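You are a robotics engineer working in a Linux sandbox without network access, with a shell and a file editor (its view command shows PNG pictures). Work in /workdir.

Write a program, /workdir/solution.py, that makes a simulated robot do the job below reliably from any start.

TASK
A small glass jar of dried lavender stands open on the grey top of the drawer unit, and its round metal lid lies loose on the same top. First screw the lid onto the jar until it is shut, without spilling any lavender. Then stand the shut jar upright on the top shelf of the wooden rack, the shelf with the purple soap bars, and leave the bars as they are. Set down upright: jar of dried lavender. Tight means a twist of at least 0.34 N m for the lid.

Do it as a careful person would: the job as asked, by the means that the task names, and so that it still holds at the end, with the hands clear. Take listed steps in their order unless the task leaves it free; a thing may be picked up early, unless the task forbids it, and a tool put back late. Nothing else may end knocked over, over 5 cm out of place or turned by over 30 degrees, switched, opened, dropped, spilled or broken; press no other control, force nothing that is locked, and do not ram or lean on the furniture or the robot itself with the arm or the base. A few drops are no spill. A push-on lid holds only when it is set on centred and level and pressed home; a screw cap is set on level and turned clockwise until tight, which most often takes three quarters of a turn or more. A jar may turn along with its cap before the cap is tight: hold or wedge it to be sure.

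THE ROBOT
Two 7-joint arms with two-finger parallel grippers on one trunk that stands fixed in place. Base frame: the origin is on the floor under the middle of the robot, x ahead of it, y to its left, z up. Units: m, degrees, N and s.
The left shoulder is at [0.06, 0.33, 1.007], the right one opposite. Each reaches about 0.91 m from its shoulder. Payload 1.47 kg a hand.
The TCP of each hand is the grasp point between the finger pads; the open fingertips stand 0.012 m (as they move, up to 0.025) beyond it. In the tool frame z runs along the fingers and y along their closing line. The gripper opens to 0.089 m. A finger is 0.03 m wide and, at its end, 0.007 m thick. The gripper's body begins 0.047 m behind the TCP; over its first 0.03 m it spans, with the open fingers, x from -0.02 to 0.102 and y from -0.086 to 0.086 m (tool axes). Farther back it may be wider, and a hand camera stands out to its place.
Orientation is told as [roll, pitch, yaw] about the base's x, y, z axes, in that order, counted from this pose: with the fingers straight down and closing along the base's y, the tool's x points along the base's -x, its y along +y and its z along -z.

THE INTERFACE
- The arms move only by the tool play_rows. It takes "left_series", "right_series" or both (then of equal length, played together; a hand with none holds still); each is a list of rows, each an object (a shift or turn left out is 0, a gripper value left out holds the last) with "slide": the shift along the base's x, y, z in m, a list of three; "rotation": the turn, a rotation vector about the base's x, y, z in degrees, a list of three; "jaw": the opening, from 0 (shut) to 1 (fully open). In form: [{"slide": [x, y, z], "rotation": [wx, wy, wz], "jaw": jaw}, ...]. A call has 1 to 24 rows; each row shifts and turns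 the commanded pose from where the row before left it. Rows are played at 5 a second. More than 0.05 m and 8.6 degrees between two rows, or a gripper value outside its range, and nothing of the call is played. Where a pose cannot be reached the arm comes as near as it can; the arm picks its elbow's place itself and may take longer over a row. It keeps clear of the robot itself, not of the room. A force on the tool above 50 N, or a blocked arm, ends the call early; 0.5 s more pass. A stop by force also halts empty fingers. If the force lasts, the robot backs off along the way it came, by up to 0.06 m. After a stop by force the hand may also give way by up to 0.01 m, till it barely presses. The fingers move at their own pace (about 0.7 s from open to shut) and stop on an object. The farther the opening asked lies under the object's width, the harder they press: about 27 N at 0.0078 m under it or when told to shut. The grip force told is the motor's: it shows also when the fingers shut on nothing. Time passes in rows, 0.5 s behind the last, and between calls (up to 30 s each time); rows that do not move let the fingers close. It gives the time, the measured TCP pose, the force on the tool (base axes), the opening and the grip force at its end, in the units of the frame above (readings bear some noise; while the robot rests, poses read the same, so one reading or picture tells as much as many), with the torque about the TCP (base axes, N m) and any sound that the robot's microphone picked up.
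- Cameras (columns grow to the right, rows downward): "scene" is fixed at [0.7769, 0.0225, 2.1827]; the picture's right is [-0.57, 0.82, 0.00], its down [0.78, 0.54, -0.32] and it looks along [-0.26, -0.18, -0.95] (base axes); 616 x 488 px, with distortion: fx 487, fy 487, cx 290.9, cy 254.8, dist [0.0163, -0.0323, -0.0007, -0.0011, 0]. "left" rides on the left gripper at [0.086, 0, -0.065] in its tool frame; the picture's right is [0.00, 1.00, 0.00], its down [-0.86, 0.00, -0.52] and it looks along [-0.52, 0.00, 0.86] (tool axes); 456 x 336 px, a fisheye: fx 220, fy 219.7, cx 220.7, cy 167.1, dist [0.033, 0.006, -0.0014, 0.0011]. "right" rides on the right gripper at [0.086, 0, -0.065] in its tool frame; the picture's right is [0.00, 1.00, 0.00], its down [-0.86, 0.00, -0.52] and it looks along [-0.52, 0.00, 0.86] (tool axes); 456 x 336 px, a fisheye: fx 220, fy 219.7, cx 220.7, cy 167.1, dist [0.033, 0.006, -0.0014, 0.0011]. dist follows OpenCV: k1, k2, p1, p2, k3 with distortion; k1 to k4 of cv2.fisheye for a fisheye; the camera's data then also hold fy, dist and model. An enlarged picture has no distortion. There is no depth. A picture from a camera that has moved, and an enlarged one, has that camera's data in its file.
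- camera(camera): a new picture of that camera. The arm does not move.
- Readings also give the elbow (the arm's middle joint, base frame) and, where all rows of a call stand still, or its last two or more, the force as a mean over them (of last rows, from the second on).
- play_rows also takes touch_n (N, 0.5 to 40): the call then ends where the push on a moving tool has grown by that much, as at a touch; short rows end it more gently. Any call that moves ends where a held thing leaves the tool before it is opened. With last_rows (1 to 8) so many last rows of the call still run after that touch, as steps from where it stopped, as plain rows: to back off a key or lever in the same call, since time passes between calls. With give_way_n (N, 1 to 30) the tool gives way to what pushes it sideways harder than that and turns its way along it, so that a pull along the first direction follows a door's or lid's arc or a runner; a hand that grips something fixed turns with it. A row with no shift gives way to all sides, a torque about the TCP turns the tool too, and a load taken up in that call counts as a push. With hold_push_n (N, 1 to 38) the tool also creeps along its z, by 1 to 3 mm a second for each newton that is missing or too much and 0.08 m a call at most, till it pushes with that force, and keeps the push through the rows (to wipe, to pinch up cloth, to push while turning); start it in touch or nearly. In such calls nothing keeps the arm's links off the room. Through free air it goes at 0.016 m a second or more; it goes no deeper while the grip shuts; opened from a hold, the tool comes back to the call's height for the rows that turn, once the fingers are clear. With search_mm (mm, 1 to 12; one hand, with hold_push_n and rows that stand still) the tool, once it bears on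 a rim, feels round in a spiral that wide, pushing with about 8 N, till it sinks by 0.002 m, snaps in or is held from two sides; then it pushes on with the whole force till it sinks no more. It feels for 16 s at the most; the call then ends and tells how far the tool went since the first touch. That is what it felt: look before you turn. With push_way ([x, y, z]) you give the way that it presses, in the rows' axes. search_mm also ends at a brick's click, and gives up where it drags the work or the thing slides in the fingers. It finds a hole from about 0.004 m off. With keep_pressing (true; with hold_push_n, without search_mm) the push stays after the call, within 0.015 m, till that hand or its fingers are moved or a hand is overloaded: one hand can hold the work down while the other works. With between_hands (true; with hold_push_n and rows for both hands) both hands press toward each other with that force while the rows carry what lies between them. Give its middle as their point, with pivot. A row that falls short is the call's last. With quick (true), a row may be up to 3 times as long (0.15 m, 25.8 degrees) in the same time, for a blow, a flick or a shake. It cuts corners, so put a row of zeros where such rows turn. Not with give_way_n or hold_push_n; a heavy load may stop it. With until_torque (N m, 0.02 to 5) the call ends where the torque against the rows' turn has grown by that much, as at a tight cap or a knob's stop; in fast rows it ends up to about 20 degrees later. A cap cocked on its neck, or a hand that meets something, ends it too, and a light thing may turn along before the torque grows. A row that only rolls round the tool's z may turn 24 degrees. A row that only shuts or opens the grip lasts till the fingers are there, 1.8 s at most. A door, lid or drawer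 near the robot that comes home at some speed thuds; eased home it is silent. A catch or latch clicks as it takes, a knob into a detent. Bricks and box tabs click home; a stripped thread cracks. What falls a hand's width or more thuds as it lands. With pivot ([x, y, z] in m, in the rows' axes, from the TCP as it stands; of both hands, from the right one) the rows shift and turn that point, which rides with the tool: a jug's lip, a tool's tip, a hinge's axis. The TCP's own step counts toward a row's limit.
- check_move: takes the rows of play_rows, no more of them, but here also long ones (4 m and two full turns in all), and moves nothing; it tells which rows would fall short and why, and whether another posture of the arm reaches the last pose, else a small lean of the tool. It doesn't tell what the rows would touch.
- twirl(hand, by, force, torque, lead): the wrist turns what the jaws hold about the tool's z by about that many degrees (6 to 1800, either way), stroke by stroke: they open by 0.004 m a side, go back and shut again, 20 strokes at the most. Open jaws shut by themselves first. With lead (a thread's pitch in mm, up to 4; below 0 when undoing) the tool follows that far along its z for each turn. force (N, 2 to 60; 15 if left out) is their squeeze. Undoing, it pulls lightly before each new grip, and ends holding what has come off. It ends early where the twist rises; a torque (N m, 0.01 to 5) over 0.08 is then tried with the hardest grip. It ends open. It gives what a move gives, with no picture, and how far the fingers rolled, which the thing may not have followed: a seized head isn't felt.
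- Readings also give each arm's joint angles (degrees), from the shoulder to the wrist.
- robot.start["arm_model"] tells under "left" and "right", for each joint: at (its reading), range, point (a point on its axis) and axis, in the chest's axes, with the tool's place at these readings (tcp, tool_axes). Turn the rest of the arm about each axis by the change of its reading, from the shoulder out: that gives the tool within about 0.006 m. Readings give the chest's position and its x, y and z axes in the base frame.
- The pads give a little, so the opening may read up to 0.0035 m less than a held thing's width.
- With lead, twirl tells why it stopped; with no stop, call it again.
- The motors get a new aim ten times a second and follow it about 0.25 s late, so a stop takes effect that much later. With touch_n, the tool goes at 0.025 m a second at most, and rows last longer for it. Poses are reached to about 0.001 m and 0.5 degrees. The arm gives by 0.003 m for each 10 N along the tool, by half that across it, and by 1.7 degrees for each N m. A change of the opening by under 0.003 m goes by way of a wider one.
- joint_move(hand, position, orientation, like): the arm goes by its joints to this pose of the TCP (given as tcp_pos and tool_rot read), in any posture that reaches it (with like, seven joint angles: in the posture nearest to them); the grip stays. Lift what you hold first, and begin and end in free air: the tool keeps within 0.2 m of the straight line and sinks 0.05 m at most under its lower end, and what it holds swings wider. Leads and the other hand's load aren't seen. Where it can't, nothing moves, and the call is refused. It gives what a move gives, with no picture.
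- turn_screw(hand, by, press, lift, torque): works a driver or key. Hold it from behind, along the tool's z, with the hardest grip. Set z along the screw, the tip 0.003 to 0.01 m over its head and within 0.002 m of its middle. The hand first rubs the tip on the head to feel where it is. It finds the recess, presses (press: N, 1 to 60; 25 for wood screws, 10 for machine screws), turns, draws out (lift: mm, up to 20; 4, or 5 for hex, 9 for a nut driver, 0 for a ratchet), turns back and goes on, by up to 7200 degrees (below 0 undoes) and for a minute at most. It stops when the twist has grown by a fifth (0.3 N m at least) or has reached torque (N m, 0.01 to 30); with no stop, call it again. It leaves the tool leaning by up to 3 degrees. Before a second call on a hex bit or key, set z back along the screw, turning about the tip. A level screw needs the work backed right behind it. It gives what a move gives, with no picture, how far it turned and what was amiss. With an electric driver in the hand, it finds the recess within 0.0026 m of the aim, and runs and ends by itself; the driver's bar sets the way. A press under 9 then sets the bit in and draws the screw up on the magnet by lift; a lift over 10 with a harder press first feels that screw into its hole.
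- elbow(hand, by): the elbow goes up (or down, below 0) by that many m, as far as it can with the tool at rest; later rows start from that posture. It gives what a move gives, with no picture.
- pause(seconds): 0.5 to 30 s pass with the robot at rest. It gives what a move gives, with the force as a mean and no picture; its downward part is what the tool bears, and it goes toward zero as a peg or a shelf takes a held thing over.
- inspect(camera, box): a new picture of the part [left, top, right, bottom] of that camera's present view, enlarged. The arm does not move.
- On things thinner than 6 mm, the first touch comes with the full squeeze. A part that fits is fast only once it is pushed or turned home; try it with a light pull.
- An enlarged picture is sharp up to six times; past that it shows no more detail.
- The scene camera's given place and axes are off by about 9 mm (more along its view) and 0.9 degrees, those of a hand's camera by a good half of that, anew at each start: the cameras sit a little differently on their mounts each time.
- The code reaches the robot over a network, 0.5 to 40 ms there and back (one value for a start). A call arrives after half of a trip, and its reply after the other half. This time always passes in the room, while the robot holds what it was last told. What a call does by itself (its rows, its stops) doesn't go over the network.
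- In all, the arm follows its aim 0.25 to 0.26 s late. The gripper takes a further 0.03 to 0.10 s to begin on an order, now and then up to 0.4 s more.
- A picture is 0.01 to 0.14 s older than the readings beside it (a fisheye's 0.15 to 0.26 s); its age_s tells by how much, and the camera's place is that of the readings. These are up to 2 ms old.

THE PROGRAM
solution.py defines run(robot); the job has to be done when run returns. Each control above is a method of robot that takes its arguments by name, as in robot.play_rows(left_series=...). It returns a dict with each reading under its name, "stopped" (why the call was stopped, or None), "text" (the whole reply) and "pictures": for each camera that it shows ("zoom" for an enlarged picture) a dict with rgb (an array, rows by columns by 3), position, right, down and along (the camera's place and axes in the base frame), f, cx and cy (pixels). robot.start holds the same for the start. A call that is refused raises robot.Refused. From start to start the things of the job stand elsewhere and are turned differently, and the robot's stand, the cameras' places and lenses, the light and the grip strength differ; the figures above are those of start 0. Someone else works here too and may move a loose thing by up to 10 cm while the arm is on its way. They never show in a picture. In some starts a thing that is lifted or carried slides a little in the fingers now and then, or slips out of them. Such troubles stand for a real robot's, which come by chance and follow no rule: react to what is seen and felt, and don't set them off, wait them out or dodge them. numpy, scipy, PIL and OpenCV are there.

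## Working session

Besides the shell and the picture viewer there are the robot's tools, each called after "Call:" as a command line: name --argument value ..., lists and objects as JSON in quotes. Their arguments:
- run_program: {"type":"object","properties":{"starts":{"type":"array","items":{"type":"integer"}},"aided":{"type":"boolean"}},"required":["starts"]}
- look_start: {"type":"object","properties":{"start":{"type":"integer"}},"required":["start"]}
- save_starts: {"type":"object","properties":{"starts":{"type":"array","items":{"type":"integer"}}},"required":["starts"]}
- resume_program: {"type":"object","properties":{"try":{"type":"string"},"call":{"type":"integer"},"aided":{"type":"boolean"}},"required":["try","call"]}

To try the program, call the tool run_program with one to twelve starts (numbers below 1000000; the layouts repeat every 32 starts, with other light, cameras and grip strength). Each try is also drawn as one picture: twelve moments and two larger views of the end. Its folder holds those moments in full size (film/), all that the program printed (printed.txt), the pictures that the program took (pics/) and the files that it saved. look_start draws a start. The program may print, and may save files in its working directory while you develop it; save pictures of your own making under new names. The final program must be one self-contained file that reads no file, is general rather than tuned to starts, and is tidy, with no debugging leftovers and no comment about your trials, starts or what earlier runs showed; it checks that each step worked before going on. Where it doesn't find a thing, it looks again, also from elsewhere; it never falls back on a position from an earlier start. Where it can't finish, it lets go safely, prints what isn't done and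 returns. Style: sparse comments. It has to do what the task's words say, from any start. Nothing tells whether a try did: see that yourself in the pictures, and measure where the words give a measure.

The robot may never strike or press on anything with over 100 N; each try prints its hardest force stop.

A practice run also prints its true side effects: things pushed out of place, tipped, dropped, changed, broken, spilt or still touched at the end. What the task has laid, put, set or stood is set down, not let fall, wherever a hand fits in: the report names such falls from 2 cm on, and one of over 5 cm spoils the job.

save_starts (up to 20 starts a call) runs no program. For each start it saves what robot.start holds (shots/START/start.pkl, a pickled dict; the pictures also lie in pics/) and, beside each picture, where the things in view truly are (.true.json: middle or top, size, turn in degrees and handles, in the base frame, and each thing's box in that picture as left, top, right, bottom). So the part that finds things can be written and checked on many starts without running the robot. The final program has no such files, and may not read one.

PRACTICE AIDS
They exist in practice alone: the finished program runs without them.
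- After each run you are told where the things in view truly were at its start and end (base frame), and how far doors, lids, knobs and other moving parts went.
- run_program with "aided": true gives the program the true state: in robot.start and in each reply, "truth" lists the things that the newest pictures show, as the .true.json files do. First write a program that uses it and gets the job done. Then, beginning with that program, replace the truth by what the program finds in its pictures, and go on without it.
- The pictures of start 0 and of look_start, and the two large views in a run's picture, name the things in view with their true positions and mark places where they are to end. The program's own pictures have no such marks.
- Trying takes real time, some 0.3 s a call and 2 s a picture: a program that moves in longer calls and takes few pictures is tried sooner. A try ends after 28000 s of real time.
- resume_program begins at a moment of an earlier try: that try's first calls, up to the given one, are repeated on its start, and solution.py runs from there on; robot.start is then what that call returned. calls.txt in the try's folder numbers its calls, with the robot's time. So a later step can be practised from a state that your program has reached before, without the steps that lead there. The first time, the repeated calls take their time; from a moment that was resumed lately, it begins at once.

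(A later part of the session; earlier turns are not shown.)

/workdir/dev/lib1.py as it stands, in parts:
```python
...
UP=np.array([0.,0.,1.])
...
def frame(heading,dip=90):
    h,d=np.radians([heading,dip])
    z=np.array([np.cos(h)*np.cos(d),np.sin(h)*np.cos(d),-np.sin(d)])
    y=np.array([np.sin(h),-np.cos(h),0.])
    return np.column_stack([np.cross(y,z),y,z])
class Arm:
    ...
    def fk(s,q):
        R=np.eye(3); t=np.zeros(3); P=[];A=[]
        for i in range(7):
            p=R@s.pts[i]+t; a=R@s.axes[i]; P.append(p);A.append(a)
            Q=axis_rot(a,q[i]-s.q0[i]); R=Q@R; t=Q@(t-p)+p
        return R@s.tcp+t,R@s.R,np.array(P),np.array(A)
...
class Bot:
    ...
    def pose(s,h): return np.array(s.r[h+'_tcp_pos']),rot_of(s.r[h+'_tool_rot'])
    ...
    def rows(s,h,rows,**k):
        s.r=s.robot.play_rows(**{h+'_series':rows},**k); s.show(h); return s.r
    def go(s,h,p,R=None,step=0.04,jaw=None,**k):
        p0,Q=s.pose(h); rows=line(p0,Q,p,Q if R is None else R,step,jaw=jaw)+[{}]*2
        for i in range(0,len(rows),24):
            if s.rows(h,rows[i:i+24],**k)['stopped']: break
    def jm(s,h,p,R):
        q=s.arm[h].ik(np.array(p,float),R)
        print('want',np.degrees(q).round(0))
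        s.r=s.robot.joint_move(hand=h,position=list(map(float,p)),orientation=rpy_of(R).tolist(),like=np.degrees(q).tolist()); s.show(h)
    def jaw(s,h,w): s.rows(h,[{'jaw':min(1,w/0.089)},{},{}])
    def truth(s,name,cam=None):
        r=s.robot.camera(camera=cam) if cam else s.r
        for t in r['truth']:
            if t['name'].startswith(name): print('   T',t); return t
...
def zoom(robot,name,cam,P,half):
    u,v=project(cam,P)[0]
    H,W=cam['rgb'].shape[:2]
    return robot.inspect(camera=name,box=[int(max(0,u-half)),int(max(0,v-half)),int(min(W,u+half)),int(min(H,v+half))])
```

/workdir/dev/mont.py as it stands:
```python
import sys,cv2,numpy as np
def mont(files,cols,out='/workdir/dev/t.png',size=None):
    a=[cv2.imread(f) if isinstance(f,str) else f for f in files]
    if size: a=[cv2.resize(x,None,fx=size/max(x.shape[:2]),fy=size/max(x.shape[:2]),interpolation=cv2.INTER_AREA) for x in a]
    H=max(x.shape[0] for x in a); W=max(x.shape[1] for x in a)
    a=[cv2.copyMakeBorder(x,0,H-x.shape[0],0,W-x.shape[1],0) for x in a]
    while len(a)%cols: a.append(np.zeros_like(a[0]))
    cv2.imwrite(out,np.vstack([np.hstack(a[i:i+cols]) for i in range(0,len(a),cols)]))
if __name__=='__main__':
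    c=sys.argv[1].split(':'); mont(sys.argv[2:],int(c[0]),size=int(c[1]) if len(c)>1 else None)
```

```bash
cd /workdir; cut -c1-170 $(ls -d runs/*start5 | tail -1)/printed.txt
```

```text
r 2.4 [0.3303, -0.0819, 1.2017] [0.0, 0.0, 0.0] q [  66  -17  -18   94   -5  102 -132] w 0.0885 0.0 F [0.26, 0.63, 0.2] [-0.01, 0.02, 0.0]
want [ 43. -19.   0. 106.  -0.  93.  -3.]
r 5.6 [0.3301, -0.0803, 1.1498] [0.0, 0.0, -134.0] q [ 43 -19   0 106   0  93  -3] w 0.0885 0.1 F [-0.6, 0.6, -0.5] [-0.01, -0.01, -0.02]
rows
r 7.3 [0.3803, 0.0011, 1.1217] [0.1, 29.9, -133.9] q [ 44 -26   2 128   1  48  -1] w 0.0885 0.0 F [0.67, 0.53, -0.01] [0.01, 0.0, 0.0]
r 9.0 [0.4201, 0.0405, 1.0792] [0.3, 60.0, -133.7] q [ 47 -19   0 150   4 -11  -4] w 0.0885 0.1 F [0.04, -0.15, 0.27] [0.01, 0.01, 0.0]
r 10.5 [0.4316, 0.0559, 0.9833] [-2.2, 82.1, -136.2] q [ 52  19  -6 151   0 -72   2] w 0.0885 0.1 F [0.17, -0.21, 0.67] [0.01, 0.03, 0.02]
r 12.1 [0.4988, 0.1287, 0.9469] [1.3, 81.9, -132.6] q [ 52  36  -7 129   0 -66   4] w 0.0885 0.2 F [0.2, 0.12, -0.44] [0.0, -0.02, 0.0]
same pose
want [ 46.  36.  -0. 128.   1. -66.  -0.]
r 12.9 [0.5, 0.1295, 0.9452] [1.5, 82.0, -132.6] q [ 46  36   1 128   1 -66  -1] w 0.0885 0.1 F [1.1, -1.4, -0.3] [0.0, 0.0, 0.0]
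r 14.5 [0.4292, 0.0563, 0.985] [-2.0, 82.1, -135.9] q [ 45  19   1 151   1 -72   0] w 0.0885 0.0 F [-0.37, 0.0, 0.12] [0.01, 0.0, 0.02]
want [ 46.  19.  -0. 151.   0. -72.  -0.]
r 15.2 [0.4297, 0.0546, 0.9852] [-1.9, 82.1, -135.9] q [ 45  19   1 151   0 -72   0] w 0.0885 0.2 F [0.7, -0.8, 0.7] [0.0, -0.01, 0.0]
r 16.7 [0.4294, 0.0548, 1.1013] [1.5, 82.0, -132.5] q [ 44  -5   2 152   0 -48   0] w 0.0885 0.1 F [0.49, 0.27, 0.02] [-0.01, 0.02, -0.01]
want [ 46.  -5.   0. 152.   0. -49.  -0.]
r 17.5 [0.4304, 0.0551, 1.1004] [1.5, 82.0, -132.5] q [ 44  -5   2 152   0 -49   0] w 0.0885 0.0 F [0.2, -0.5, -1.0] [0.01, 0.01, -0.01]
r 18.3 [0.4303, 0.0552, 1.1001] [1.5, 81.9, -132.5] q [ 44  -5   2 152   0 -49   0] w 0.0885 0.1 F [-0.1, -0.4, -0.9] [-0.01, -0.02, 0.0]
   > right hand out of reach, approached as far as the arm can: row 1
r 21.2 [0.55, 0.0977, 1.1002] [-0.5, 55.0, -140.7] q [111  13 -69 114  45   8 -33] w 0.0885 0.1 F [0.59, 0.38, -0.3] [-0.04, 0.02, -0.01]
r 23.6 [0.5495, -0.0011, 1.3486] [0.2, 54.9, -144.5] q [ 137   19 -119   88   33   49  -20] w 0.0885 0.0 F [-0.11, -0.32, 0.33] [0.02, -0.02, 0.04]
   > the right upper arm leant on something, up to 34 N
r 25.7 [0.5476, -0.2343, 1.3696] [-0.2, 55.4, -170.3] q [ 135   32 -145   99   37   55  -22] w 0.0885 0.1 F [-0.02, -0.25, 0.16] [0.02, -0.01, 0.02]
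   > the right upper arm leant on something, up to 22 N
r 28.2 [0.7079, -0.2519, 1.372] [-0.4, 54.7, -172.3] q [ 136  -17 -114   65  -25   53   11] w 0.0885 0.1 F [5.01, -3.78, 3.16] [0.14, -0.32, 0.07]
   > the right upper arm leant on something, up to 71 N
   > stopped in row 7 (right hand): the arm was blocked (upper arm on something outside); the commanded pose is now the measured one
r 29.5 [0.6833, -0.1567, 1.3707] [0.0, 55.0, -165.8] q [ 142  -14 -112   68  -25   52   13] w 0.0885 0.0 F [-0.6, -0.4, -0.8] [0.04, -0.03, 0.01]
   > the right upper arm leant on something, up to 47 N
   > stopped in row 4 (right hand): the arm was blocked (upper arm on something outside); the commanded pose is now the measured one
r 30.4 [0.682, -0.1522, 1.3648] [0.1, 54.7, -165.3] q [ 141  -14 -112   70  -24   51   13] w 0.0885 0.0 F [0.5, 0.3, -0.3] [-0.01, -0.02, 0.02]
   > the right upper arm leant on something, up to 41 N
   > stopped in row 2 (right hand): the arm was blocked (upper arm on something outside); the commanded pose is now the measured one
r 31.9 [0.6573, -0.0909, 1.2938] [2.7, 63.0, -154.3] q [ 129    7 -110   99   20   21  -16] w 0.0885 0.2 F [0.5, -0.2, 0.9] [-0.01, 0.06, -0.02]
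   > the right upper arm leant on something, up to 27 N
   > stopped in row 5 (right hand): the force on the tool passed its limit at 58 N (the readings are from after the stop); the commanded pose is now the measured one
r 32.9 [0.662, -0.0815, 1.287] [11.0, 63.8, -145.6] q [ 124    6 -104  100   15   18  -15] w 0.0885 0.1 F [-0.3, 0.4, 0.2] [0.02, -0.04, -0.04]
   > stopped in row 2 (right hand): the force on the tool passed its limit at 54 N (the readings are from after the stop); the commanded pose is now the measured one
[0.0915, -0.2886, 1.2984]
```

```bash
cd /workdir; cat >> dev/lib1.py <<'E'
def vec(hd): return np.array([np.cos(np.radians(hd)),np.sin(np.radians(hd)),0])
def cyl(b,h,p):
    d=np.array(p)-b.arm[h].pts[0]
    return np.degrees(np.arctan2(d[1],d[0])),np.hypot(d[0],d[1])
def swing(b,h,p,dip,step=0.08):
    p0,Q=b.pose(h)
    a=np.array([*cyl(b,h,p0),p0[2],np.degrees(np.arctan2(-Q[2,2],Q[2,0]))]); c=np.array([*cyl(b,h,p),p[2],dip])
    d=np.abs(c-a); n=int(np.ceil(max(d[0]/15,np.hypot(d[1],d[2])/step,d[3]/15,0.01)))
    for k in range(1,n+1):
        hd,r,z,dp=a+(c-a)*k/n
        P=b.arm[h].pts[0]+r*vec(hd); P[2]=z
        b.jm(h,P,frame(hd,dp))
        t,R,_,_=b.arm[h].fk(np.radians(b.r[h+'_joint angles'])); print('    fkerr',(t-b.pose(h)[0])*1000)
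E
cat dev/lib1.py > solution.py; cat >> solution.py <<'E'
def run(robot):
    b=Bot(robot); sc=robot.start['pictures']['scene']
    jar=np.array(b.truth('jar')['centre'])
    b.jm('left',[0.33,0.33,1.23],frame(-90))
    b.jm('left',[0.45,0.2,1.15],frame(-20))
    b.go('left',jar*[1,1,0]-0.086*vec(-20)+1.08*UP)
    cam=robot.camera(camera='left')['pictures']['left']
    zoom(robot,'left',cam,jar,70)
    b.go('left',[0.5,0.08,1.08])
    lid=np.array(b.truth('lid','left')['centre'])
    b.go('left',[lid[0],lid[1],0.98],frame(30),jaw=0.85)
    b.go('left',[lid[0],lid[1],0.9245])
    b.go('left',[lid[0],lid[1],0.9245])
    b.jaw('left',0)
    b.go('left',[lid[0],lid[1],1.04])
    b.go('left',[lid[0],lid[1]+0.1,1.04],frame(95))
    b.truth('lid','left')
    hd,r=cyl(b,'right',jar); d=vec(hd)
    b.go('right',[0.33,-0.08,1.2])
    b.jm('right',[0.33,-0.08,1.15],frame(43))
    g=np.array([jar[0],jar[1],0.945])-0.005*d
    swing(b,'right',g-0.12*d+0.13*UP,30)
    swing(b,'right',g-0.09*d+0.02*UP,8)
    b.go('right',g-0.06*d)
    b.truth('jar','right')
    b.go('right',g,step=0.02,touch_n=3)
    b.jaw('right',0)
    b.truth('jar','right')
    b.go('left',[jar[0],jar[1],1.04],frame(hd+50))
    b.go('left',[jar[0],jar[1],1.03],frame(hd+50))
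    b.truth('lid','right')
    zoom(robot,'scene',sc,jar,70)
    b.go('left',[jar[0],jar[1],0.995],step=0.002,touch_n=3)
    b.truth('lid','right')
    b.rows('left',[{}]*6,hold_push_n=6)
    b.truth('lid','right')
    for k in range(8):
        for i in range(4):
            r=b.rows('left',[{'rotation':[0,0,-5]}]*5,hold_push_n=5,until_torque=0.5)
            print('     right torque',r['right_ft_torque'],r['right_ft_force'])
            if r['stopped']: break
        b.truth('lid','right'); b.truth('jar')
        if r['stopped']: break
        b.jaw('left',0.07)
        p,R=b.pose('left')
        b.go('left',p,frame(hd+50))
        b.jaw('left',0)
    b.jaw('left',0.075)
    b.go('left',b.pose('left')[0]+0.05*UP)
    b.truth('lid','right'); b.truth('jar')
E
```

```text
(no output)
```

Call:
run_program --starts '[9]' --aided true

```text
start 9: the program ran to its end; ended at 90 s after 64 calls; force stops 0; side effects: lavender jar is still touched; picture: runs/009_start9/film.png
truly, at the start (base frame, m): jar of lavender middle [0.451, 0.181, 0.946], turned 88.0 degrees; top shelf of the curing rack top [0.69, -0.325, 1.25], turned -90.0 degrees; lavender soap bar middle [0.502, -0.36, 1.281], turned -95.0 degrees; lavender soap bar middle [0.573, -0.361, 1.281], turned -90.0 degrees; charcoal swirl soap bar middle [0.506, -0.358, 1.031], turned -91.0 degrees; charcoal swirl soap bar middle [0.5, -0.247, 1.031], turned -92.0 degrees; charcoal swirl soap bar middle [0.58, -0.36, 1.031], turned -85.0 degrees; charcoal swirl soap bar middle [0.572, -0.247, 1.031], turned -84.0 degrees; lavender soap bar middle [0.647, -0.254, 1.281], turned -95.0 degrees; round charcoal soap middle [0.49, 0.336, 0.912], turned -20.0 degrees; round charcoal soap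 middle [0.49, 0.42, 0.912], turned -90.0 degrees; charcoal swirl soap bar middle [0.649, -0.254, 1.031], turned -87.0 degrees; round charcoal soap middle [0.57, 0.328, 0.912], turned 120.0 degrees; lavender soap bar middle [0.73, -0.36, 1.281], turned -90.0 degrees; round charcoal soap middle [0.57, 0.412, 0.912], turned 50.0 degrees; lavender soap bar middle [0.726, -0.253, 1.281], turned -93.0 degrees
truly, at the end (base frame, m): jar of lavender middle [0.452, 0.18, 0.947], turned 87.0 degrees; top shelf of the curing rack top [0.69, -0.325, 1.25], turned -90.0 degrees; lid middle [0.452, 0.18, 0.989], turned 66.0 degrees; round charcoal soap middle [0.49, 0.336, 0.912], turned -20.0 degrees; round charcoal soap middle [0.57, 0.328, 0.912], turned 120.0 degrees; pen middle [0.47, -0.03, 0.905], turned -20.0 degrees; round charcoal soap middle [0.49, 0.42, 0.912], turned -90.0 degrees; top base unit drawer middle [0.637, 0.17, 0.779], slid to 0.0 (shut 0.0, open 0.475); round charcoal soap middle [0.57, 0.412, 0.912], turned 50.0 degrees; rubber stamp middle [0.62, -0.04, 0.939], turned -90.0 degrees; pad of batch records middle [0.71, 0.33, 0.904], turned -90.0 degrees; ladle middle [0.51, 0.57, 0.944], turned 0.0 degrees; ink pad middle [0.87, 0.03, 0.908], turned -90.0 degrees; charcoal swirl soap bar middle [0.5, -0.247, 1.031], turned -92.0 degrees; charcoal swirl soap bar middle [0.572, -0.247, 1.031], turned -84.0 degrees
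truly, parts that move: top base unit drawer slides from 0 (shut) to 475 (open) mm: 0 at the start, 0 to 0 on the way, 0 at the end; second base unit drawer slides from 0 (shut) to 475 (open) mm: 0 at the start, 0 to 0 on the way, 0 at the end
] [0.03, 0.08, 0.03]
     right torque [0.03, 0.13, -0.03] [1.6, 0.6, 0.7]
l 74.8 [0.451, 0.1802, 0.998] [0.0, -0.1, -127.3] q [ 21 -11   0 123   0  67  74] w 0.0574 21.3 F [-1.0, 0.6, 4.0] [0.0, 0.14, 0.21]
     right torque [0.07, -0.11, -0.22] [1.5, 0.2, -0.2]
l 76.7 [0.4509, 0.1804, 0.9974] [-0.2, -0.1, -152.0] q [ 22 -11  -1 123   0  68  49] w 0.0574 20.4 F [-1.9, -0.1, 5.5] [0.12, 0.11, 0.34]
     right torque [-0.07, -0.03, -0.3] [0.1, -0.6, -0.3]
l 79.0 [0.4516, 0.1809, 0.9957] [-0.1, 0.2, -176.6] q [ 24 -11  -3 124  -1  67  25] w 0.0577 20.7 F [1.6, 1.2, 4.5] [-0.02, 0.0, 0.38]
     right torque [0.15, -0.07, -0.41] [-0.9, -0.2, 0.4]
   T {'name': 'lid', 'centre': [0.451, 0.181, 0.989], 'size': [0.058, 0.057, 0.015], 'yaw': 67.0, 'tilt': 0, 'foot_top_z': [0.981, 0.996]}
   T {'name': 'jar of lavender', 'centre': [0.451, 0.181, 0.946], 'size': [0.068, 0.068, 0.093], 'yaw': 88.0, 'tilt': 0, 'foot_top_z': [0.9, 0.993]}
l 80.8 [0.4517, 0.181, 0.9957] [-0.1, 0.2, -176.8] q [ 24 -11  -3 124  -1  67  25] w 0.0703 0.1 F [0.13, 0.12, 0.24] [-0.02, 0.0, 0.01]
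l 84.3 [0.4505, 0.1799, 0.9927] [0.1, -0.2, -78.2] q [ 15 -11   6 124   1  66 122] w 0.0703 0.0 F [0.35, 0.27, -0.15] [0.02, 0.02, 0.03]
l 85.8 [0.451, 0.1804, 0.9931] [0.2, -0.2, -78.2] q [ 15 -11   6 124   1  66 122] w 0.0573 20.9 F [0.33, 0.09, -0.05] [0.01, 0.01, 0.0]
l 87.0 [0.4518, 0.1812, 0.9938] [0.1, -0.2, -87.8] q [ 15 -11   5 124   1  67 112] w 0.0563 19.8 F [-1.1, 0.3, 0.6] [-0.03, 0.07, -0.2]
   > stopped in row 3 (left hand): the torque grew by the amount asked; the commanded pose is now the measured one
     right torque [-0.03, 0.05, 0.18] [0.9, -1.1, 0.1]
   T {'name': 'lid', 'centre': [0.452, 0.18, 0.989], 'size': [0.058, 0.057, 0.015], 'yaw': 67.0, 'tilt': 0, 'foot_top_z': [0.981, 0.997]}
   T {'name': 'jar of lavender', 'centre': [0.452, 0.18, 0.947], 'size': [0.068, 0.068, 0.093], 'yaw': 88.0, 'tilt': 0, 'foot_top_z': [0.9, 0.993]}
l 88.4 [0.4518, 0.1812, 0.9938] [0.1, -0.2, -87.3] q [ 15 -11   5 124   1  67 112] w 0.0748 0.1 F [-0.2, 0.06, 0.35] [-0.03, 0.02, 0.02]
l 89.7 [0.4504, 0.1827, 1.0453] [0.1, -0.2, -87.3] q [ 15 -12   5 117   1  75 112] w 0.0748 0.1 F [-0.28, -0.06, 0.2] [0.0, -0.03, 0.03]
   T {'name': 'lid', 'centre': [0.452, 0.18, 0.989], 'size': [0.058, 0.057, 0.015], 'yaw': 66.0, 'tilt': 0, 'foot_top_z': [0.981, 0.997]}
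   T {'name': 'jar of lavender', 'centre': [0.452, 0.18, 0.947], 'size': [0.068, 0.068, 0.093], 'yaw': 87.0, 'tilt': 0, 'foot_top_z': [0.9, 0.993]}
```

```bash
cd /workdir; cut -c1-200 $(ls -d runs/*start9 | tail -1)/printed.txt | tail -n +18 | sed "s/'size': \[[^]]*\], //"
```

```text
r 24.4 [0.3304, -0.0803, 1.1497] [0.0, 0.1, -137.2] q [ 43 -19   0 106   0  93   0] w 0.089 0.0 F [0.0, -0.2, -0.2] [-0.01, 0.03, -0.01]
want [ 45. -25.  -0. 119.   0.  71.  -0.]
r 25.5 [0.3457, -0.042, 1.1311] [0.1, 15.1, -134.7] q [ 44 -26   1 119   0  71   0] w 0.089 0.0 F [-0.7, 0.0, -0.6] [0.01, -0.03, -0.02]
    fkerr [ 0.2735 -0.1035 -0.1037]
want [ 48. -29.  -0. 132.   0.  47.  -0.]
r 26.7 [0.3587, -0.0023, 1.1126] [0.0, 29.8, -132.6] q [ 45 -29   2 132   2  48  -1] w 0.089 0.0 F [0.0, -0.4, -0.9] [0.04, -0.02, 0.0]
    fkerr [-0.0009  0.2787  0.8099]
want [ 50. -28.   0. 143.  -0.  20.  -0.]
r 27.9 [0.3683, 0.039, 1.0944] [0.2, 45.0, -129.7] q [ 49 -28   2 143   2  20  -1] w 0.089 0.2 F [0.0, 0.6, 0.2] [-0.01, 0.01, -0.01]
    fkerr [ 0.0547 -0.264   0.3637]
want [ 53. -18.   0. 150.  -0. -12.  -0.]
r 29.3 [0.3751, 0.0822, 1.0758] [0.3, 59.8, -127.2] q [ 52 -18   1 149   3 -11  -2] w 0.089 0.2 F [1.2, 0.7, 0.9] [-0.04, 0.04, 0.02]
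    fkerr [ 0.5008 -0.3626 -0.2158]
want [ 53.  -0.   0. 153.   0. -44.  -0.]
r 30.6 [0.3844, 0.0939, 1.0204] [0.1, 71.1, -127.5] q [ 54   0  -2 153   1 -44   0] w 0.089 0.1 F [-0.1, 0.7, 0.7] [0.0, 0.02, -0.01]
    fkerr [ 0.2595 -0.1433 -0.3647]
want [ 53.  24.  -0. 148.   0. -74.  -0.]
r 31.9 [0.3934, 0.1056, 0.9647] [-1.0, 81.8, -128.5] q [ 54  24  -1 148   0 -74   1] w 0.089 0.1 F [-0.2, 0.1, -0.4] [-0.01, 0.03, 0.01]
    fkerr [0.1567 0.1072 0.3112]
r 33.0 [0.4124, 0.1296, 0.9445] [-0.9, 81.8, -128.4] q [ 53  31  -1 140   0 -73   1] w 0.089 0.1 F [0.3, 0.21, 0.04] [0.0, 0.01, 0.01]
   T {'name': 'jar of lavender', 'centre': [0.451, 0.181, 0.946], 'yaw': 88.0, 'tilt': 0, 'foot_top_z': [0.9, 0.993]}
r 36.3 [0.4478, 0.1766, 0.9475] [-0.9, 81.8, -128.4] q [ 53  36  -1 128   0 -66   0] w 0.089 0.0 F [-0.16, 0.27, -0.02] [0.03, -0.03, 0.02]
r 37.8 [0.4479, 0.1766, 0.9474] [-0.9, 81.8, -128.4] q [ 53  36  -1 128   0 -66   0] w 0.0673 21.1 F [0.11, -0.11, 0.08] [0.01, 0.02, 0.0]
   T {'name': 'jar of lavender', 'centre': [0.451, 0.181, 0.946], 'yaw': 88.0, 'tilt': 0, 'foot_top_z': [0.9, 0.993]}
l 39.6 [0.4516, 0.181, 1.0402] [-0.1, 0.4, -77.1] q [ 24 -11  -3 117  -1  75 124] w 0.0572 20.0 F [-0.54, 0.11, -0.37] [-0.02, -0.01, 0.01]
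l 40.7 [0.4504, 0.1805, 1.0309] [0.2, -0.1, -77.1] q [ 24 -12  -3 119  -1  73 124] w 0.0572 20.2 F [-0.08, -0.06, -0.64] [0.0, 0.0, 0.01]
   T {'name': 'lid', 'centre': [0.45, 0.181, 1.017], 'yaw': -20.0, 'tilt': 0, 'foot_top_z': [1.01, 1.025]}
l 44.2 [0.4512, 0.1805, 1.0053] [0.2, -0.1, -77.5] q [ 24 -11  -3 123   0  68 124] w 0.0572 20.0 F [-1.1, 0.6, 0.7] [0.0, 0.04, 0.03]
   > stopped in row 15 (left hand): the force on the tool changed by as much as was asked; the commanded pose now lies on the row's line, as far along as the tool got
   T {'name': 'lid', 'centre': [0.451, 0.181, 0.992], 'yaw': -22.0, 'tilt': 0, 'foot_top_z': [0.984, 1.0]}
l 45.9 [0.4515, 0.1805, 1.0052] [0.2, -0.2, -77.6] q [ 24 -11  -3 123   0  68 124] w 0.0572 20.5 F [-1.26, 0.55, 5.3] [0.0, 0.06, 0.02]
   T {'name': 'lid', 'centre': [0.451, 0.181, 0.992], 'yaw': -23.0, 'tilt': 0, 'foot_top_z': [0.984, 1.0]}
l 47.5 [0.4513, 0.1806, 1.0049] [0.2, -0.3, -102.3] q [ 25 -11  -4 123  -1  68  99] w 0.0572 19.7 F [-2.2, 0.9, 4.5] [0.08, 0.07, 0.02]
     right torque [-0.02, 0.05, -0.02] [2.2, 1.0, 0.1]
l 49.0 [0.4513, 0.1805, 1.0045] [0.2, -0.2, -127.2] q [ 27 -11  -6 123  -1  68  74] w 0.0572 19.6 F [-1.0, 2.4, 5.8] [-0.02, 0.16, 0.04]
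     right torque [0.11, -0.12, -0.05] [0.4, 0.3, 0.2]
l 50.5 [0.4513, 0.1807, 1.0042] [0.1, -0.1, -152.2] q [ 29 -11  -7 122  -1  68  50] w 0.0572 20.0 F [-1.2, 1.0, 4.3] [0.02, 0.02, 0.05]
     right torque [-0.08, 0.13, -0.08] [0.4, -2.5, 1.6]
l 52.0 [0.4511, 0.1807, 1.004] [0.1, 0.0, -177.0] q [ 30 -11  -9 123  -2  68  25] w 0.0572 20.3 F [-0.8, 1.9, 3.9] [0.04, 0.09, 0.04]
     right torque [0.12, -0.04, -0.13] [0.9, -2.2, -0.4]
   T {'name': 'lid', 'centre': [0.451, 0.181, 0.991], 'yaw': -122.0, 'tilt': 0, 'foot_top_z': [0.983, 0.998]}
   T {'name': 'jar of lavender', 'centre': [0.451, 0.181, 0.946], 'yaw': 88.0, 'tilt': 0, 'foot_top_z': [0.9, 0.993]}
l 53.8 [0.4509, 0.181, 1.004] [0.1, -0.1, -177.0] q [ 30 -11  -9 123  -2  68  25] w 0.0703 0.1 F [-0.15, 0.35, 0.02] [0.02, 0.01, 0.02]
l 57.3 [0.4505, 0.1799, 1.0015] [0.1, -0.1, -77.9] q [ 20 -11   1 123   0  68 123] w 0.0703 0.0 F [0.15, -0.12, 0.3] [-0.04, -0.01, 0.01]
l 59.1 [0.4513, 0.1801, 1.002] [0.3, -0.2, -77.9] q [ 20 -11   1 123   0  68 123] w 0.0574 21.3 F [0.43, -0.14, 0.14] [-0.05, -0.01, 0.0]
l 60.7 [0.4512, 0.1801, 1.0018] [0.3, -0.1, -102.8] q [ 22 -11  -1 123   0  68  98] w 0.0574 20.9 F [-2.0, 0.3, 4.1] [-0.01, 0.14, 0.05]
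     right torque [0.04, -0.11, -0.03] [0.7, 1.3, 0.3]
l 62.2 [0.4511, 0.1799, 1.0015] [0.2, -0.1, -127.9] q [ 24 -11  -2 123   0  68  73] w 0.0574 21.3 F [-2.0, -0.2, 4.5] [0.03, -0.01, 0.03]
     right torque [-0.1, 0.03, -0.08] [1.1, 0.1, -0.5]
l 63.7 [0.4505, 0.1803, 1.0012] [0.3, -0.1, -152.7] q [ 25 -11  -4 123   0  68  49] w 0.0574 20.2 F [-1.5, 1.1, 3.8] [0.05, 0.07, 0.05]
     right torque [0.09, -0.06, -0.02] [1.2, -1.3, 0.1]
l 65.2 [0.4503, 0.1808, 1.0009] [0.3, -0.1, -177.7] q [ 27 -11  -6 123  -1  68  24] w 0.0574 21.1 F [-1.5, 1.2, 4.3] [0.0, 0.11, 0.04]
     right torque [0.05, -0.11, -0.07] [3.1, 0.4, 0.5]
   T {'name': 'lid', 'centre': [0.451, 0.181, 0.99], 'yaw': 138.0, 'tilt': 0, 'foot_top_z': [0.982, 0.997]}
   T {'name': 'jar of lavender', 'centre': [0.451, 0.181, 0.947], 'yaw': 88.0, 'tilt': 0, 'foot_top_z': [0.9, 0.993]}
l 67.0 [0.4499, 0.1809, 1.0012] [0.3, -0.1, -177.7] q [ 27 -11  -6 123  -1  68  24] w 0.0704 0.0 F [-0.05, 0.2, 0.05] [-0.02, -0.04, 0.0]
l 70.5 [0.4512, 0.1801, 0.9984] [-0.2, -0.1, -77.6] q [ 17 -11   3 123   1  68 123] w 0.0704 0.2 F [0.12, -0.13, 0.02] [0.01, 0.0, 0.01]
l 71.8 [0.4513, 0.1802, 0.9985] [-0.1, -0.1, -77.6] q [ 17 -11   3 123   1  68 123] w 0.0574 20.9 F [0.11, 0.14, 0.27] [0.0, -0.02, -0.02]
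l 73.3 [0.4513, 0.18, 0.9982] [0.0, -0.1, -102.5] q [ 19 -11   2 123   0  67  98] w 0.0574 20.5 F [-1.2, -0.1, 4.8] [0.03, 0.08, 0.03]
     right torque [0.03, 0.13, -0.03] [1.6, 0.6, 0.7]
l 74.8 [0.451, 0.1802, 0.998] [0.0, -0.1, -127.3] q [ 21 -11   0 123   0  67  74] w 0.0574 21.3 F [-1.0, 0.6, 4.0] [0.0, 0.14, 0.21]
     right torque [0.07, -0.11, -0.22] [1.5, 0.2, -0.2]
l 76.7 [0.4509, 0.1804, 0.9974] [-0.2, -0.1, -152.0] q [ 22 -11  -1 123   0  68  49] w 0.0574 20.4 F [-1.9, -0.1, 5.5] [0.12, 0.11, 0.34]
     right torque [-0.07, -0.03, -0.3] [0.1, -0.6, -0.3]
l 79.0 [0.4516, 0.1809, 0.9957] [-0.1, 0.2, -176.6] q [ 24 -11  -3 124  -1  67  25] w 0.0577 20.7 F [1.6, 1.2, 4.5] [-0.02, 0.0, 0.38]
     right torque [0.15, -0.07, -0.41] [-0.9, -0.2, 0.4]
   T {'name': 'lid', 'centre': [0.451, 0.181, 0.989], 'yaw': 67.0, 'tilt': 0, 'foot_top_z': [0.981, 0.996]}
   T {'name': 'jar of lavender', 'centre': [0.451, 0.181, 0.946], 'yaw': 88.0, 'tilt': 0, 'foot_top_z': [0.9, 0.993]}
l 80.8 [0.4517, 0.181, 0.9957] [-0.1, 0.2, -176.8] q [ 24 -11  -3 124  -1  67  25] w 0.0703 0.1 F [0.13, 0.12, 0.24] [-0.02, 0.0, 0.01]
l 84.3 [0.4505, 0.1799, 0.9927] [0.1, -0.2, -78.2] q [ 15 -11   6 124   1  66 122] w 0.0703 0.0 F [0.35, 0.27, -0.15] [0.02, 0.02, 0.03]
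l 85.8 [0.451, 0.1804, 0.9931] [0.2, -0.2, -78.2] q [ 15 -11   6 124   1  66 122] w 0.0573 20.9 F [0.33, 0.09, -0.05] [0.01, 0.01, 0.0]
l 87.0 [0.4518, 0.1812, 0.9938] [0.1, -0.2, -87.8] q [ 15 -11   5 124   1  67 112] w 0.0563 19.8 F [-1.1, 0.3, 0.6] [-0.03, 0.07, -0.2]
   > stopped in row 3 (left hand): the torque grew by the amount asked; the commanded pose is now the measured one
     right torque [-0.03, 0.05, 0.18] [0.9, -1.1, 0.1]
   T {'name': 'lid', 'centre': [0.452, 0.18, 0.989], 'yaw': 67.0, 'tilt': 0, 'foot_top_z': [0.981, 0.997]}
   T {'name': 'jar of lavender', 'centre': [0.452, 0.18, 0.947], 'yaw': 88.0, 'tilt': 0, 'foot_top_z': [0.9, 0.993]}
l 88.4 [0.4518, 0.1812, 0.9938] [0.1, -0.2, -87.3] q [ 15 -11   5 124   1  67 112] w 0.0748 0.1 F [-0.2, 0.06, 0.35] [-0.03, 0.02, 0.02]
l 89.7 [0.4504, 0.1827, 1.0453] [0.1, -0.2, -87.3] q [ 15 -12   5 117   1  75 112] w 0.0748 0.1 F [-0.28, -0.06, 0.2] [0.0, -0.03, 0.03]
   T {'name': 'lid', 'centre': [0.452, 0.18, 0.989], 'yaw': 66.0, 'tilt': 0, 'foot_top_z': [0.981, 0.997]}
   T {'name': 'jar of lavender', 'centre': [0.452, 0.18, 0.947], 'yaw': 87.0, 'tilt': 0, 'foot_top_z': [0.9, 0.993]}
```

```bash
cd /workdir; sed -n 40,56p runs/009_start9/calls.txt; ls runs/009_start9/pics/*png | xargs -n1 basename | tr '\n' ' '; python3 dev/mont.py 4:456 $(ls runs/009_start9/pics/*png | grep -v 000_ | grep -v left | sed -n '1p;3p;4p;5p;6p;8p;10p;12p')
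```

```text
40 52.0 s camera
41 53.8 s play_rows
42 57.3 s play_rows
43 59.1 s play_rows
44 60.7 s play_rows
45 62.2 s play_rows
46 63.7 s play_rows
47 65.2 s play_rows
48 65.2 s camera
49 67.0 s play_rows
50 70.5 s play_rows
51 71.8 s play_rows
52 73.3 s play_rows
53 74.8 s play_rows
54 76.7 s play_rows
55 79.0 s play_rows
56 79.1 s camera
000_left.png 000_right.png 000_scene.png 005_left.png 006_zoom.png 008_left.png 017_left.png 029_right.png 033_right.png 036_right.png 037_zoom.png 040_right.png 042_right.png 048_right.png 058_right.png 068_right.png 074_right.png 078_right.png 
```

View /workdir/dev/t.png

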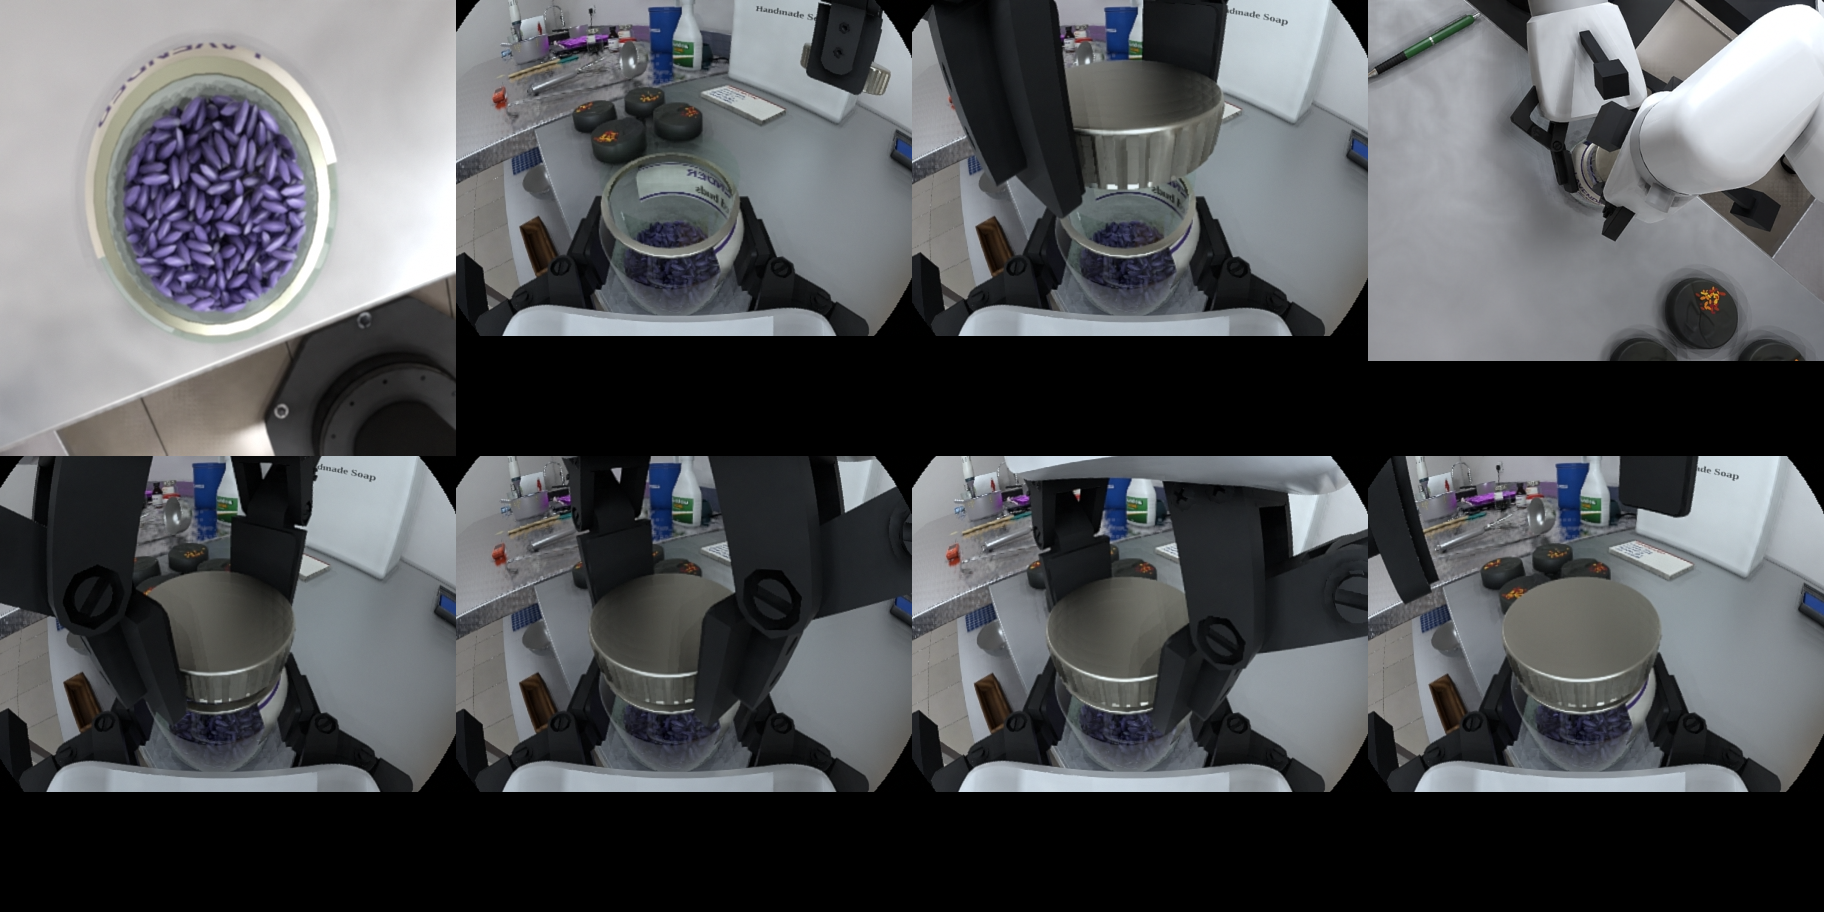

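```bash
cd /workdir; cat dev/lib1.py > solution.py; cat >> solution.py <<'E'
def run(robot):
    b=Bot(robot); b.show=lambda h:None
    jar=np.array([0.451,0.1806,0]); hd=52.6
    def tq():
        L=[];R=[]
        for i in range(5):
            b.r=robot.pause(seconds=0.5); L.append(b.r['left_ft_torque'][2]); R.append(b.r['right_ft_torque'][2])
        return round(np.mean(L),3),round(np.mean(R),3)
    def yaws():
        t={x['name']:x for x in robot.camera(camera='right')['truth']}
        return t['lid']['yaw'],t['lid']['foot_top_z'],t['jar of lavender']['yaw']
    for z,steps in ((1.002,[20,15,10,10,10,5,5,5,10,10]),(0.999,[3,3,5,10,20]),(1.006,[3,3,5,10,20])):
        b.go('left',jar+z*UP,frame(hd+50)); b.go('left',jar+z*UP,frame(hd+50))
        b.jaw('left',0); print('z',z,b.r['left_tcp_pos'],b.r['left_grip_force'],b.r['right_grip_force'],yaws())
        tot=0
        for s in steps:
            b.rows('left',[{'rotation':[0,0,-s/3]}]*3); tot+=s
            t1=b.r['left_ft_torque'][2]
            print(tot,t1,tq(),b.r['left_tool_rot'],b.r['left_mean force'],b.r['left_grip_width'],b.r['left_grip_force'],yaws(),[l for l in b.r['text'].split('\n') if 'sound' in l or 'heard' in l])
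        b.jaw('left',0.07); print('open',yaws())
E
```

```text
(no output)
```

Call:
resume_program --try "runs/009_start9" --call 49 --aided true

```text
start 9: the program ran to its end; ended at 213 s after 158 calls; force stops 0; side effects: lavender jar is still touched; picture: runs/010_start9/film.png
truly, at the start (base frame, m): jar of lavender middle [0.451, 0.181, 0.946], turned 88.0 degrees; top shelf of the curing rack top [0.69, -0.325, 1.25], turned -90.0 degrees; lavender soap bar middle [0.502, -0.36, 1.281], turned -95.0 degrees; lavender soap bar middle [0.573, -0.361, 1.281], turned -90.0 degrees; charcoal swirl soap bar middle [0.506, -0.358, 1.031], turned -91.0 degrees; charcoal swirl soap bar middle [0.5, -0.247, 1.031], turned -92.0 degrees; charcoal swirl soap bar middle [0.58, -0.36, 1.031], turned -85.0 degrees; charcoal swirl soap bar middle [0.572, -0.247, 1.031], turned -84.0 degrees; lavender soap bar middle [0.647, -0.254, 1.281], turned -95.0 degrees; round charcoal soap middle [0.49, 0.336, 0.912], turned -20.0 degrees; round charcoal soap middle [0.49, 0.42, 0.912], turned -90.0 degrees; charcoal swirl soap bar middle [0.649, -0.254, 1.031], turned -87.0 degrees; round charcoal soap middle [0.57, 0.328, 0.912], turned 120.0 degrees; lavender soap bar middle [0.73, -0.36, 1.281], turned -90.0 degrees; round charcoal soap middle [0.57, 0.412, 0.912], turned 50.0 degrees; lavender soap bar middle [0.726, -0.253, 1.281], turned -93.0 degrees
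truly, at the end (base frame, m): jar of lavender middle [0.451, 0.181, 0.947], turned 88.0 degrees; top shelf of the curing rack top [0.69, -0.325, 1.25], turned -90.0 degrees; lid middle [0.451, 0.181, 0.989], turned 67.0 degrees; round charcoal soap middle [0.49, 0.336, 0.912], turned -20.0 degrees; round charcoal soap middle [0.57, 0.328, 0.912], turned 120.0 degrees; pen middle [0.47, -0.03, 0.905], turned -20.0 degrees; round charcoal soap middle [0.49, 0.42, 0.912], turned -90.0 degrees; top base unit drawer middle [0.637, 0.17, 0.779], slid to 0.0 (shut 0.0, open 0.475); round charcoal soap middle [0.57, 0.412, 0.912], turned 50.0 degrees; rubber stamp middle [0.62, -0.04, 0.939], turned -90.0 degrees; pad of batch records middle [0.71, 0.33, 0.904], turned -90.0 degrees; second base unit drawer middle [0.637, 0.17, 0.635], slid to 0.0 (shut 0.0, open 0.475); ladle middle [0.51, 0.57, 0.944], turned 0.0 degrees; charcoal swirl soap bar middle [0.5, -0.247, 1.031], turned -92.0 degrees; ink pad middle [0.87, 0.03, 0.908], turned -90.0 degrees; charcoal swirl soap bar middle [0.572, -0.247, 1.031], turned -84.0 degrees
truly, parts that move: top base unit drawer slides from 0 (shut) to 475 (open) mm: 0 at the start, 0 to 0 on the way, 0 at the end; second base unit drawer slides from 0 (shut) to 475 (open) mm: 0 at the start, 0 to 0 on the way, 0 at the end
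, [0.982, 0.997], 88.0) []
55 0.29 (np.float64(0.268), np.float64(-0.236)) [-0.1, 0.2, -132.0] [1.75, -2.04, -0.07] 0.0577 20.5 (84.0, [0.982, 0.997], 88.0) []
65 0.58 (np.float64(0.548), np.float64(-0.568)) [-0.1, 0.2, -141.3] [1.24, -2.67, 0.13] 0.0577 21.0 (74.0, [0.982, 0.997], 87.0) []
70 0.63 (np.float64(0.628), np.float64(-0.588)) [-0.1, 0.1, -146.3] [1.87, -2.5, 0.01] 0.0577 20.6 (69.0, [0.982, 0.997], 87.0) []
75 0.45 (np.float64(0.45), np.float64(-0.424)) [0.0, 0.2, -151.7] [2.99, -0.91, -0.24] 0.0577 20.4 (67.0, [0.981, 0.997], 88.0) []
80 0.24 (np.float64(0.182), np.float64(-0.178)) [0.0, 0.1, -157.2] [0.19, -0.77, 0.01] 0.0577 20.3 (67.0, [0.981, 0.997], 88.0) []
90 0.66 (np.float64(0.696), np.float64(-0.656)) [0.0, 0.3, -166.1] [1.72, -1.54, 1.51] 0.0573 18.9 (66.0, [0.981, 0.997], 87.0) []
100 0.43 (np.float64(0.426), np.float64(-0.41)) [-0.1, 0.1, -176.8] [1.22, -2.31, 0.3] 0.0574 20.9 (67.0, [0.981, 0.997], 88.0) []
open (68.0, [0.981, 0.997], 88.0)
z 0.999 [0.4512, 0.1809, 0.9992] 20.6 20.8 (68.0, [0.981, 0.997], 88.0)
3 0.55 (np.float64(0.542), np.float64(-0.538)) [-0.2, 0.0, -79.5] [-0.13, 0.13, -0.14] 0.0576 20.4 (66.0, [0.981, 0.997], 87.0) []
6 0.39 (np.float64(0.376), np.float64(-0.368)) [-0.2, 0.1, -82.9] [-0.3, -0.26, -0.36] 0.057 19.8 (67.0, [0.982, 0.997], 88.0) []
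11 0.55 (np.float64(0.538), np.float64(-0.55)) [-0.2, 0.1, -87.3] [-0.03, -0.03, -0.52] 0.0564 19.2 (66.0, [0.982, 0.997], 87.0) []
21 0.59 (np.float64(0.572), np.float64(-0.578)) [-0.1, 0.2, -97.3] [0.06, 2.68, 0.0] 0.0578 20.8 (66.0, [0.981, 0.997], 87.0) []
41 0.61 (np.float64(0.628), np.float64(-0.626)) [0.0, 0.0, -117.2] [-0.33, -2.37, -2.37] 0.057 19.9 (66.0, [0.982, 0.997], 87.0) []
open (67.0, [0.981, 0.997], 88.0)
z 1.006 [0.4515, 0.1808, 1.0056] 21.2 21.1 (67.0, [0.981, 0.997], 88.0)
3 0.55 (np.float64(0.552), np.float64(-0.564)) [-0.2, 0.0, -79.5] [-1.21, -0.37, 0.22] 0.0575 20.9 (66.0, [0.981, 0.997], 87.0) []
6 0.42 (np.float64(0.426), np.float64(-0.392)) [-0.2, 0.1, -82.7] [-2.14, -2.0, 0.28] 0.057 20.4 (66.0, [0.981, 0.997], 87.0) []
11 0.46 (np.float64(0.454), np.float64(-0.46)) [-0.2, 0.0, -87.7] [-2.27, -1.36, 1.9] 0.0564 19.2 (66.0, [0.981, 0.997], 87.0) []
21 0.52 (np.float64(0.51), np.float64(-0.536)) [-0.2, 0.0, -97.3] [-0.11, 2.78, 0.3] 0.0575 20.8 (66.0, [0.981, 0.997], 87.0) []
41 0.72 (np.float64(0.704), np.float64(-0.692)) [0.0, -0.2, -117.2] [-0.71, -0.99, -0.02] 0.0575 19.4 (65.0, [0.981, 0.997], 86.0) []
open (67.0, [0.981, 0.997], 88.0)
```

```bash
cd /workdir; cut -c1-200 $(ls -d runs/* | tail -1)/printed.txt | sed 's/np.float64//g'
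```

```text
z 1.002 [0.4509, 0.1809, 1.0022] 20.6 21.1 (138.0, [0.982, 0.997], 88.0)
20 0.05 ((0.024), (-0.034)) [-0.1, 0.2, -97.4] [-0.25, -0.05, 0.0] 0.0577 21.3 (118.0, [0.982, 0.997], 88.0) []
35 0.06 ((0.036), (-0.03)) [0.0, 0.2, -112.5] [0.44, -0.81, 0.29] 0.0577 21.3 (103.0, [0.982, 0.997], 88.0) []
45 0.08 ((0.084), (-0.076)) [0.0, 0.2, -122.2] [1.24, -1.19, 0.15] 0.0577 21.2 (93.0, [0.982, 0.997], 88.0) []
55 0.29 ((0.268), (-0.236)) [-0.1, 0.2, -132.0] [1.75, -2.04, -0.07] 0.0577 20.5 (84.0, [0.982, 0.997], 88.0) []
65 0.58 ((0.548), (-0.568)) [-0.1, 0.2, -141.3] [1.24, -2.67, 0.13] 0.0577 21.0 (74.0, [0.982, 0.997], 87.0) []
70 0.63 ((0.628), (-0.588)) [-0.1, 0.1, -146.3] [1.87, -2.5, 0.01] 0.0577 20.6 (69.0, [0.982, 0.997], 87.0) []
75 0.45 ((0.45), (-0.424)) [0.0, 0.2, -151.7] [2.99, -0.91, -0.24] 0.0577 20.4 (67.0, [0.981, 0.997], 88.0) []
80 0.24 ((0.182), (-0.178)) [0.0, 0.1, -157.2] [0.19, -0.77, 0.01] 0.0577 20.3 (67.0, [0.981, 0.997], 88.0) []
90 0.66 ((0.696), (-0.656)) [0.0, 0.3, -166.1] [1.72, -1.54, 1.51] 0.0573 18.9 (66.0, [0.981, 0.997], 87.0) []
100 0.43 ((0.426), (-0.41)) [-0.1, 0.1, -176.8] [1.22, -2.31, 0.3] 0.0574 20.9 (67.0, [0.981, 0.997], 88.0) []
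open (68.0, [0.981, 0.997], 88.0)
z 0.999 [0.4512, 0.1809, 0.9992] 20.6 20.8 (68.0, [0.981, 0.997], 88.0)
3 0.55 ((0.542), (-0.538)) [-0.2, 0.0, -79.5] [-0.13, 0.13, -0.14] 0.0576 20.4 (66.0, [0.981, 0.997], 87.0) []
6 0.39 ((0.376), (-0.368)) [-0.2, 0.1, -82.9] [-0.3, -0.26, -0.36] 0.057 19.8 (67.0, [0.982, 0.997], 88.0) []
11 0.55 ((0.538), (-0.55)) [-0.2, 0.1, -87.3] [-0.03, -0.03, -0.52] 0.0564 19.2 (66.0, [0.982, 0.997], 87.0) []
21 0.59 ((0.572), (-0.578)) [-0.1, 0.2, -97.3] [0.06, 2.68, 0.0] 0.0578 20.8 (66.0, [0.981, 0.997], 87.0) []
41 0.61 ((0.628), (-0.626)) [0.0, 0.0, -117.2] [-0.33, -2.37, -2.37] 0.057 19.9 (66.0, [0.982, 0.997], 87.0) []
open (67.0, [0.981, 0.997], 88.0)
z 1.006 [0.4515, 0.1808, 1.0056] 21.2 21.1 (67.0, [0.981, 0.997], 88.0)
3 0.55 ((0.552), (-0.564)) [-0.2, 0.0, -79.5] [-1.21, -0.37, 0.22] 0.0575 20.9 (66.0, [0.981, 0.997], 87.0) []
6 0.42 ((0.426), (-0.392)) [-0.2, 0.1, -82.7] [-2.14, -2.0, 0.28] 0.057 20.4 (66.0, [0.981, 0.997], 87.0) []
11 0.46 ((0.454), (-0.46)) [-0.2, 0.0, -87.7] [-2.27, -1.36, 1.9] 0.0564 19.2 (66.0, [0.981, 0.997], 87.0) []
21 0.52 ((0.51), (-0.536)) [-0.2, 0.0, -97.3] [-0.11, 2.78, 0.3] 0.0575 20.8 (66.0, [0.981, 0.997], 87.0) []
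41 0.72 ((0.704), (-0.692)) [0.0, -0.2, -117.2] [-0.71, -0.99, -0.02] 0.0575 19.4 (65.0, [0.981, 0.997], 86.0) []
open (67.0, [0.981, 0.997], 88.0)
```

```bash
cd /workdir; grep -n "40.7" runs/009_start9/calls.txt; cat dev/lib1.py > solution.py; cat >> solution.py <<'E'
def run(robot):
    b=Bot(robot); b.show=lambda h:None
    jar=np.array([0.451,0.1807,0]); hd=52.6
    def st(tag):
        t={x['name']:x for x in robot.camera(camera='right')['truth']}
        l=t['lid']; r=b.r
        print(tag,'tcp',r['left_tcp_pos'],'F',r.get('left_mean force',r['left_ft_force']),r['left_ft_torque'],'lid',l['centre'],l['tilt'],l['foot_top_z'],l['yaw'],'jar',t['jar of lavender']['centre'],t['jar of lavender']['tilt'],[x for x in r['text'].split('\n') if not x.startswith(('t:','left','right','chest','stopped in','stops so'))])
    R=frame(hd+50)
    for off in (0.006*R[:,0],0.004*R[:,1],0.003*R[:,0],-0.002*R[:,0]):
        print('off',off)
        for i in range(2): b.go('left',jar+off+1.022*UP,R)
        st('above')
        b.go('left',jar+off+0.999*UP,step=0.002,touch_n=3); st('touch')
        b.rows('left',[{}]*6,hold_push_n=6); st('push')
        b.rows('left',[{}]*6,hold_push_n=8,search_mm=7); st('search')
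        b.go('left',b.pose('left')[0]+0.02*UP,step=0.002,touch_n=6); st('lift')
        if b.r['stopped']: break
E
```

```text
29:29 40.7 s play_rows
30:30 40.7 s camera
31:31 40.7 s inspect
```

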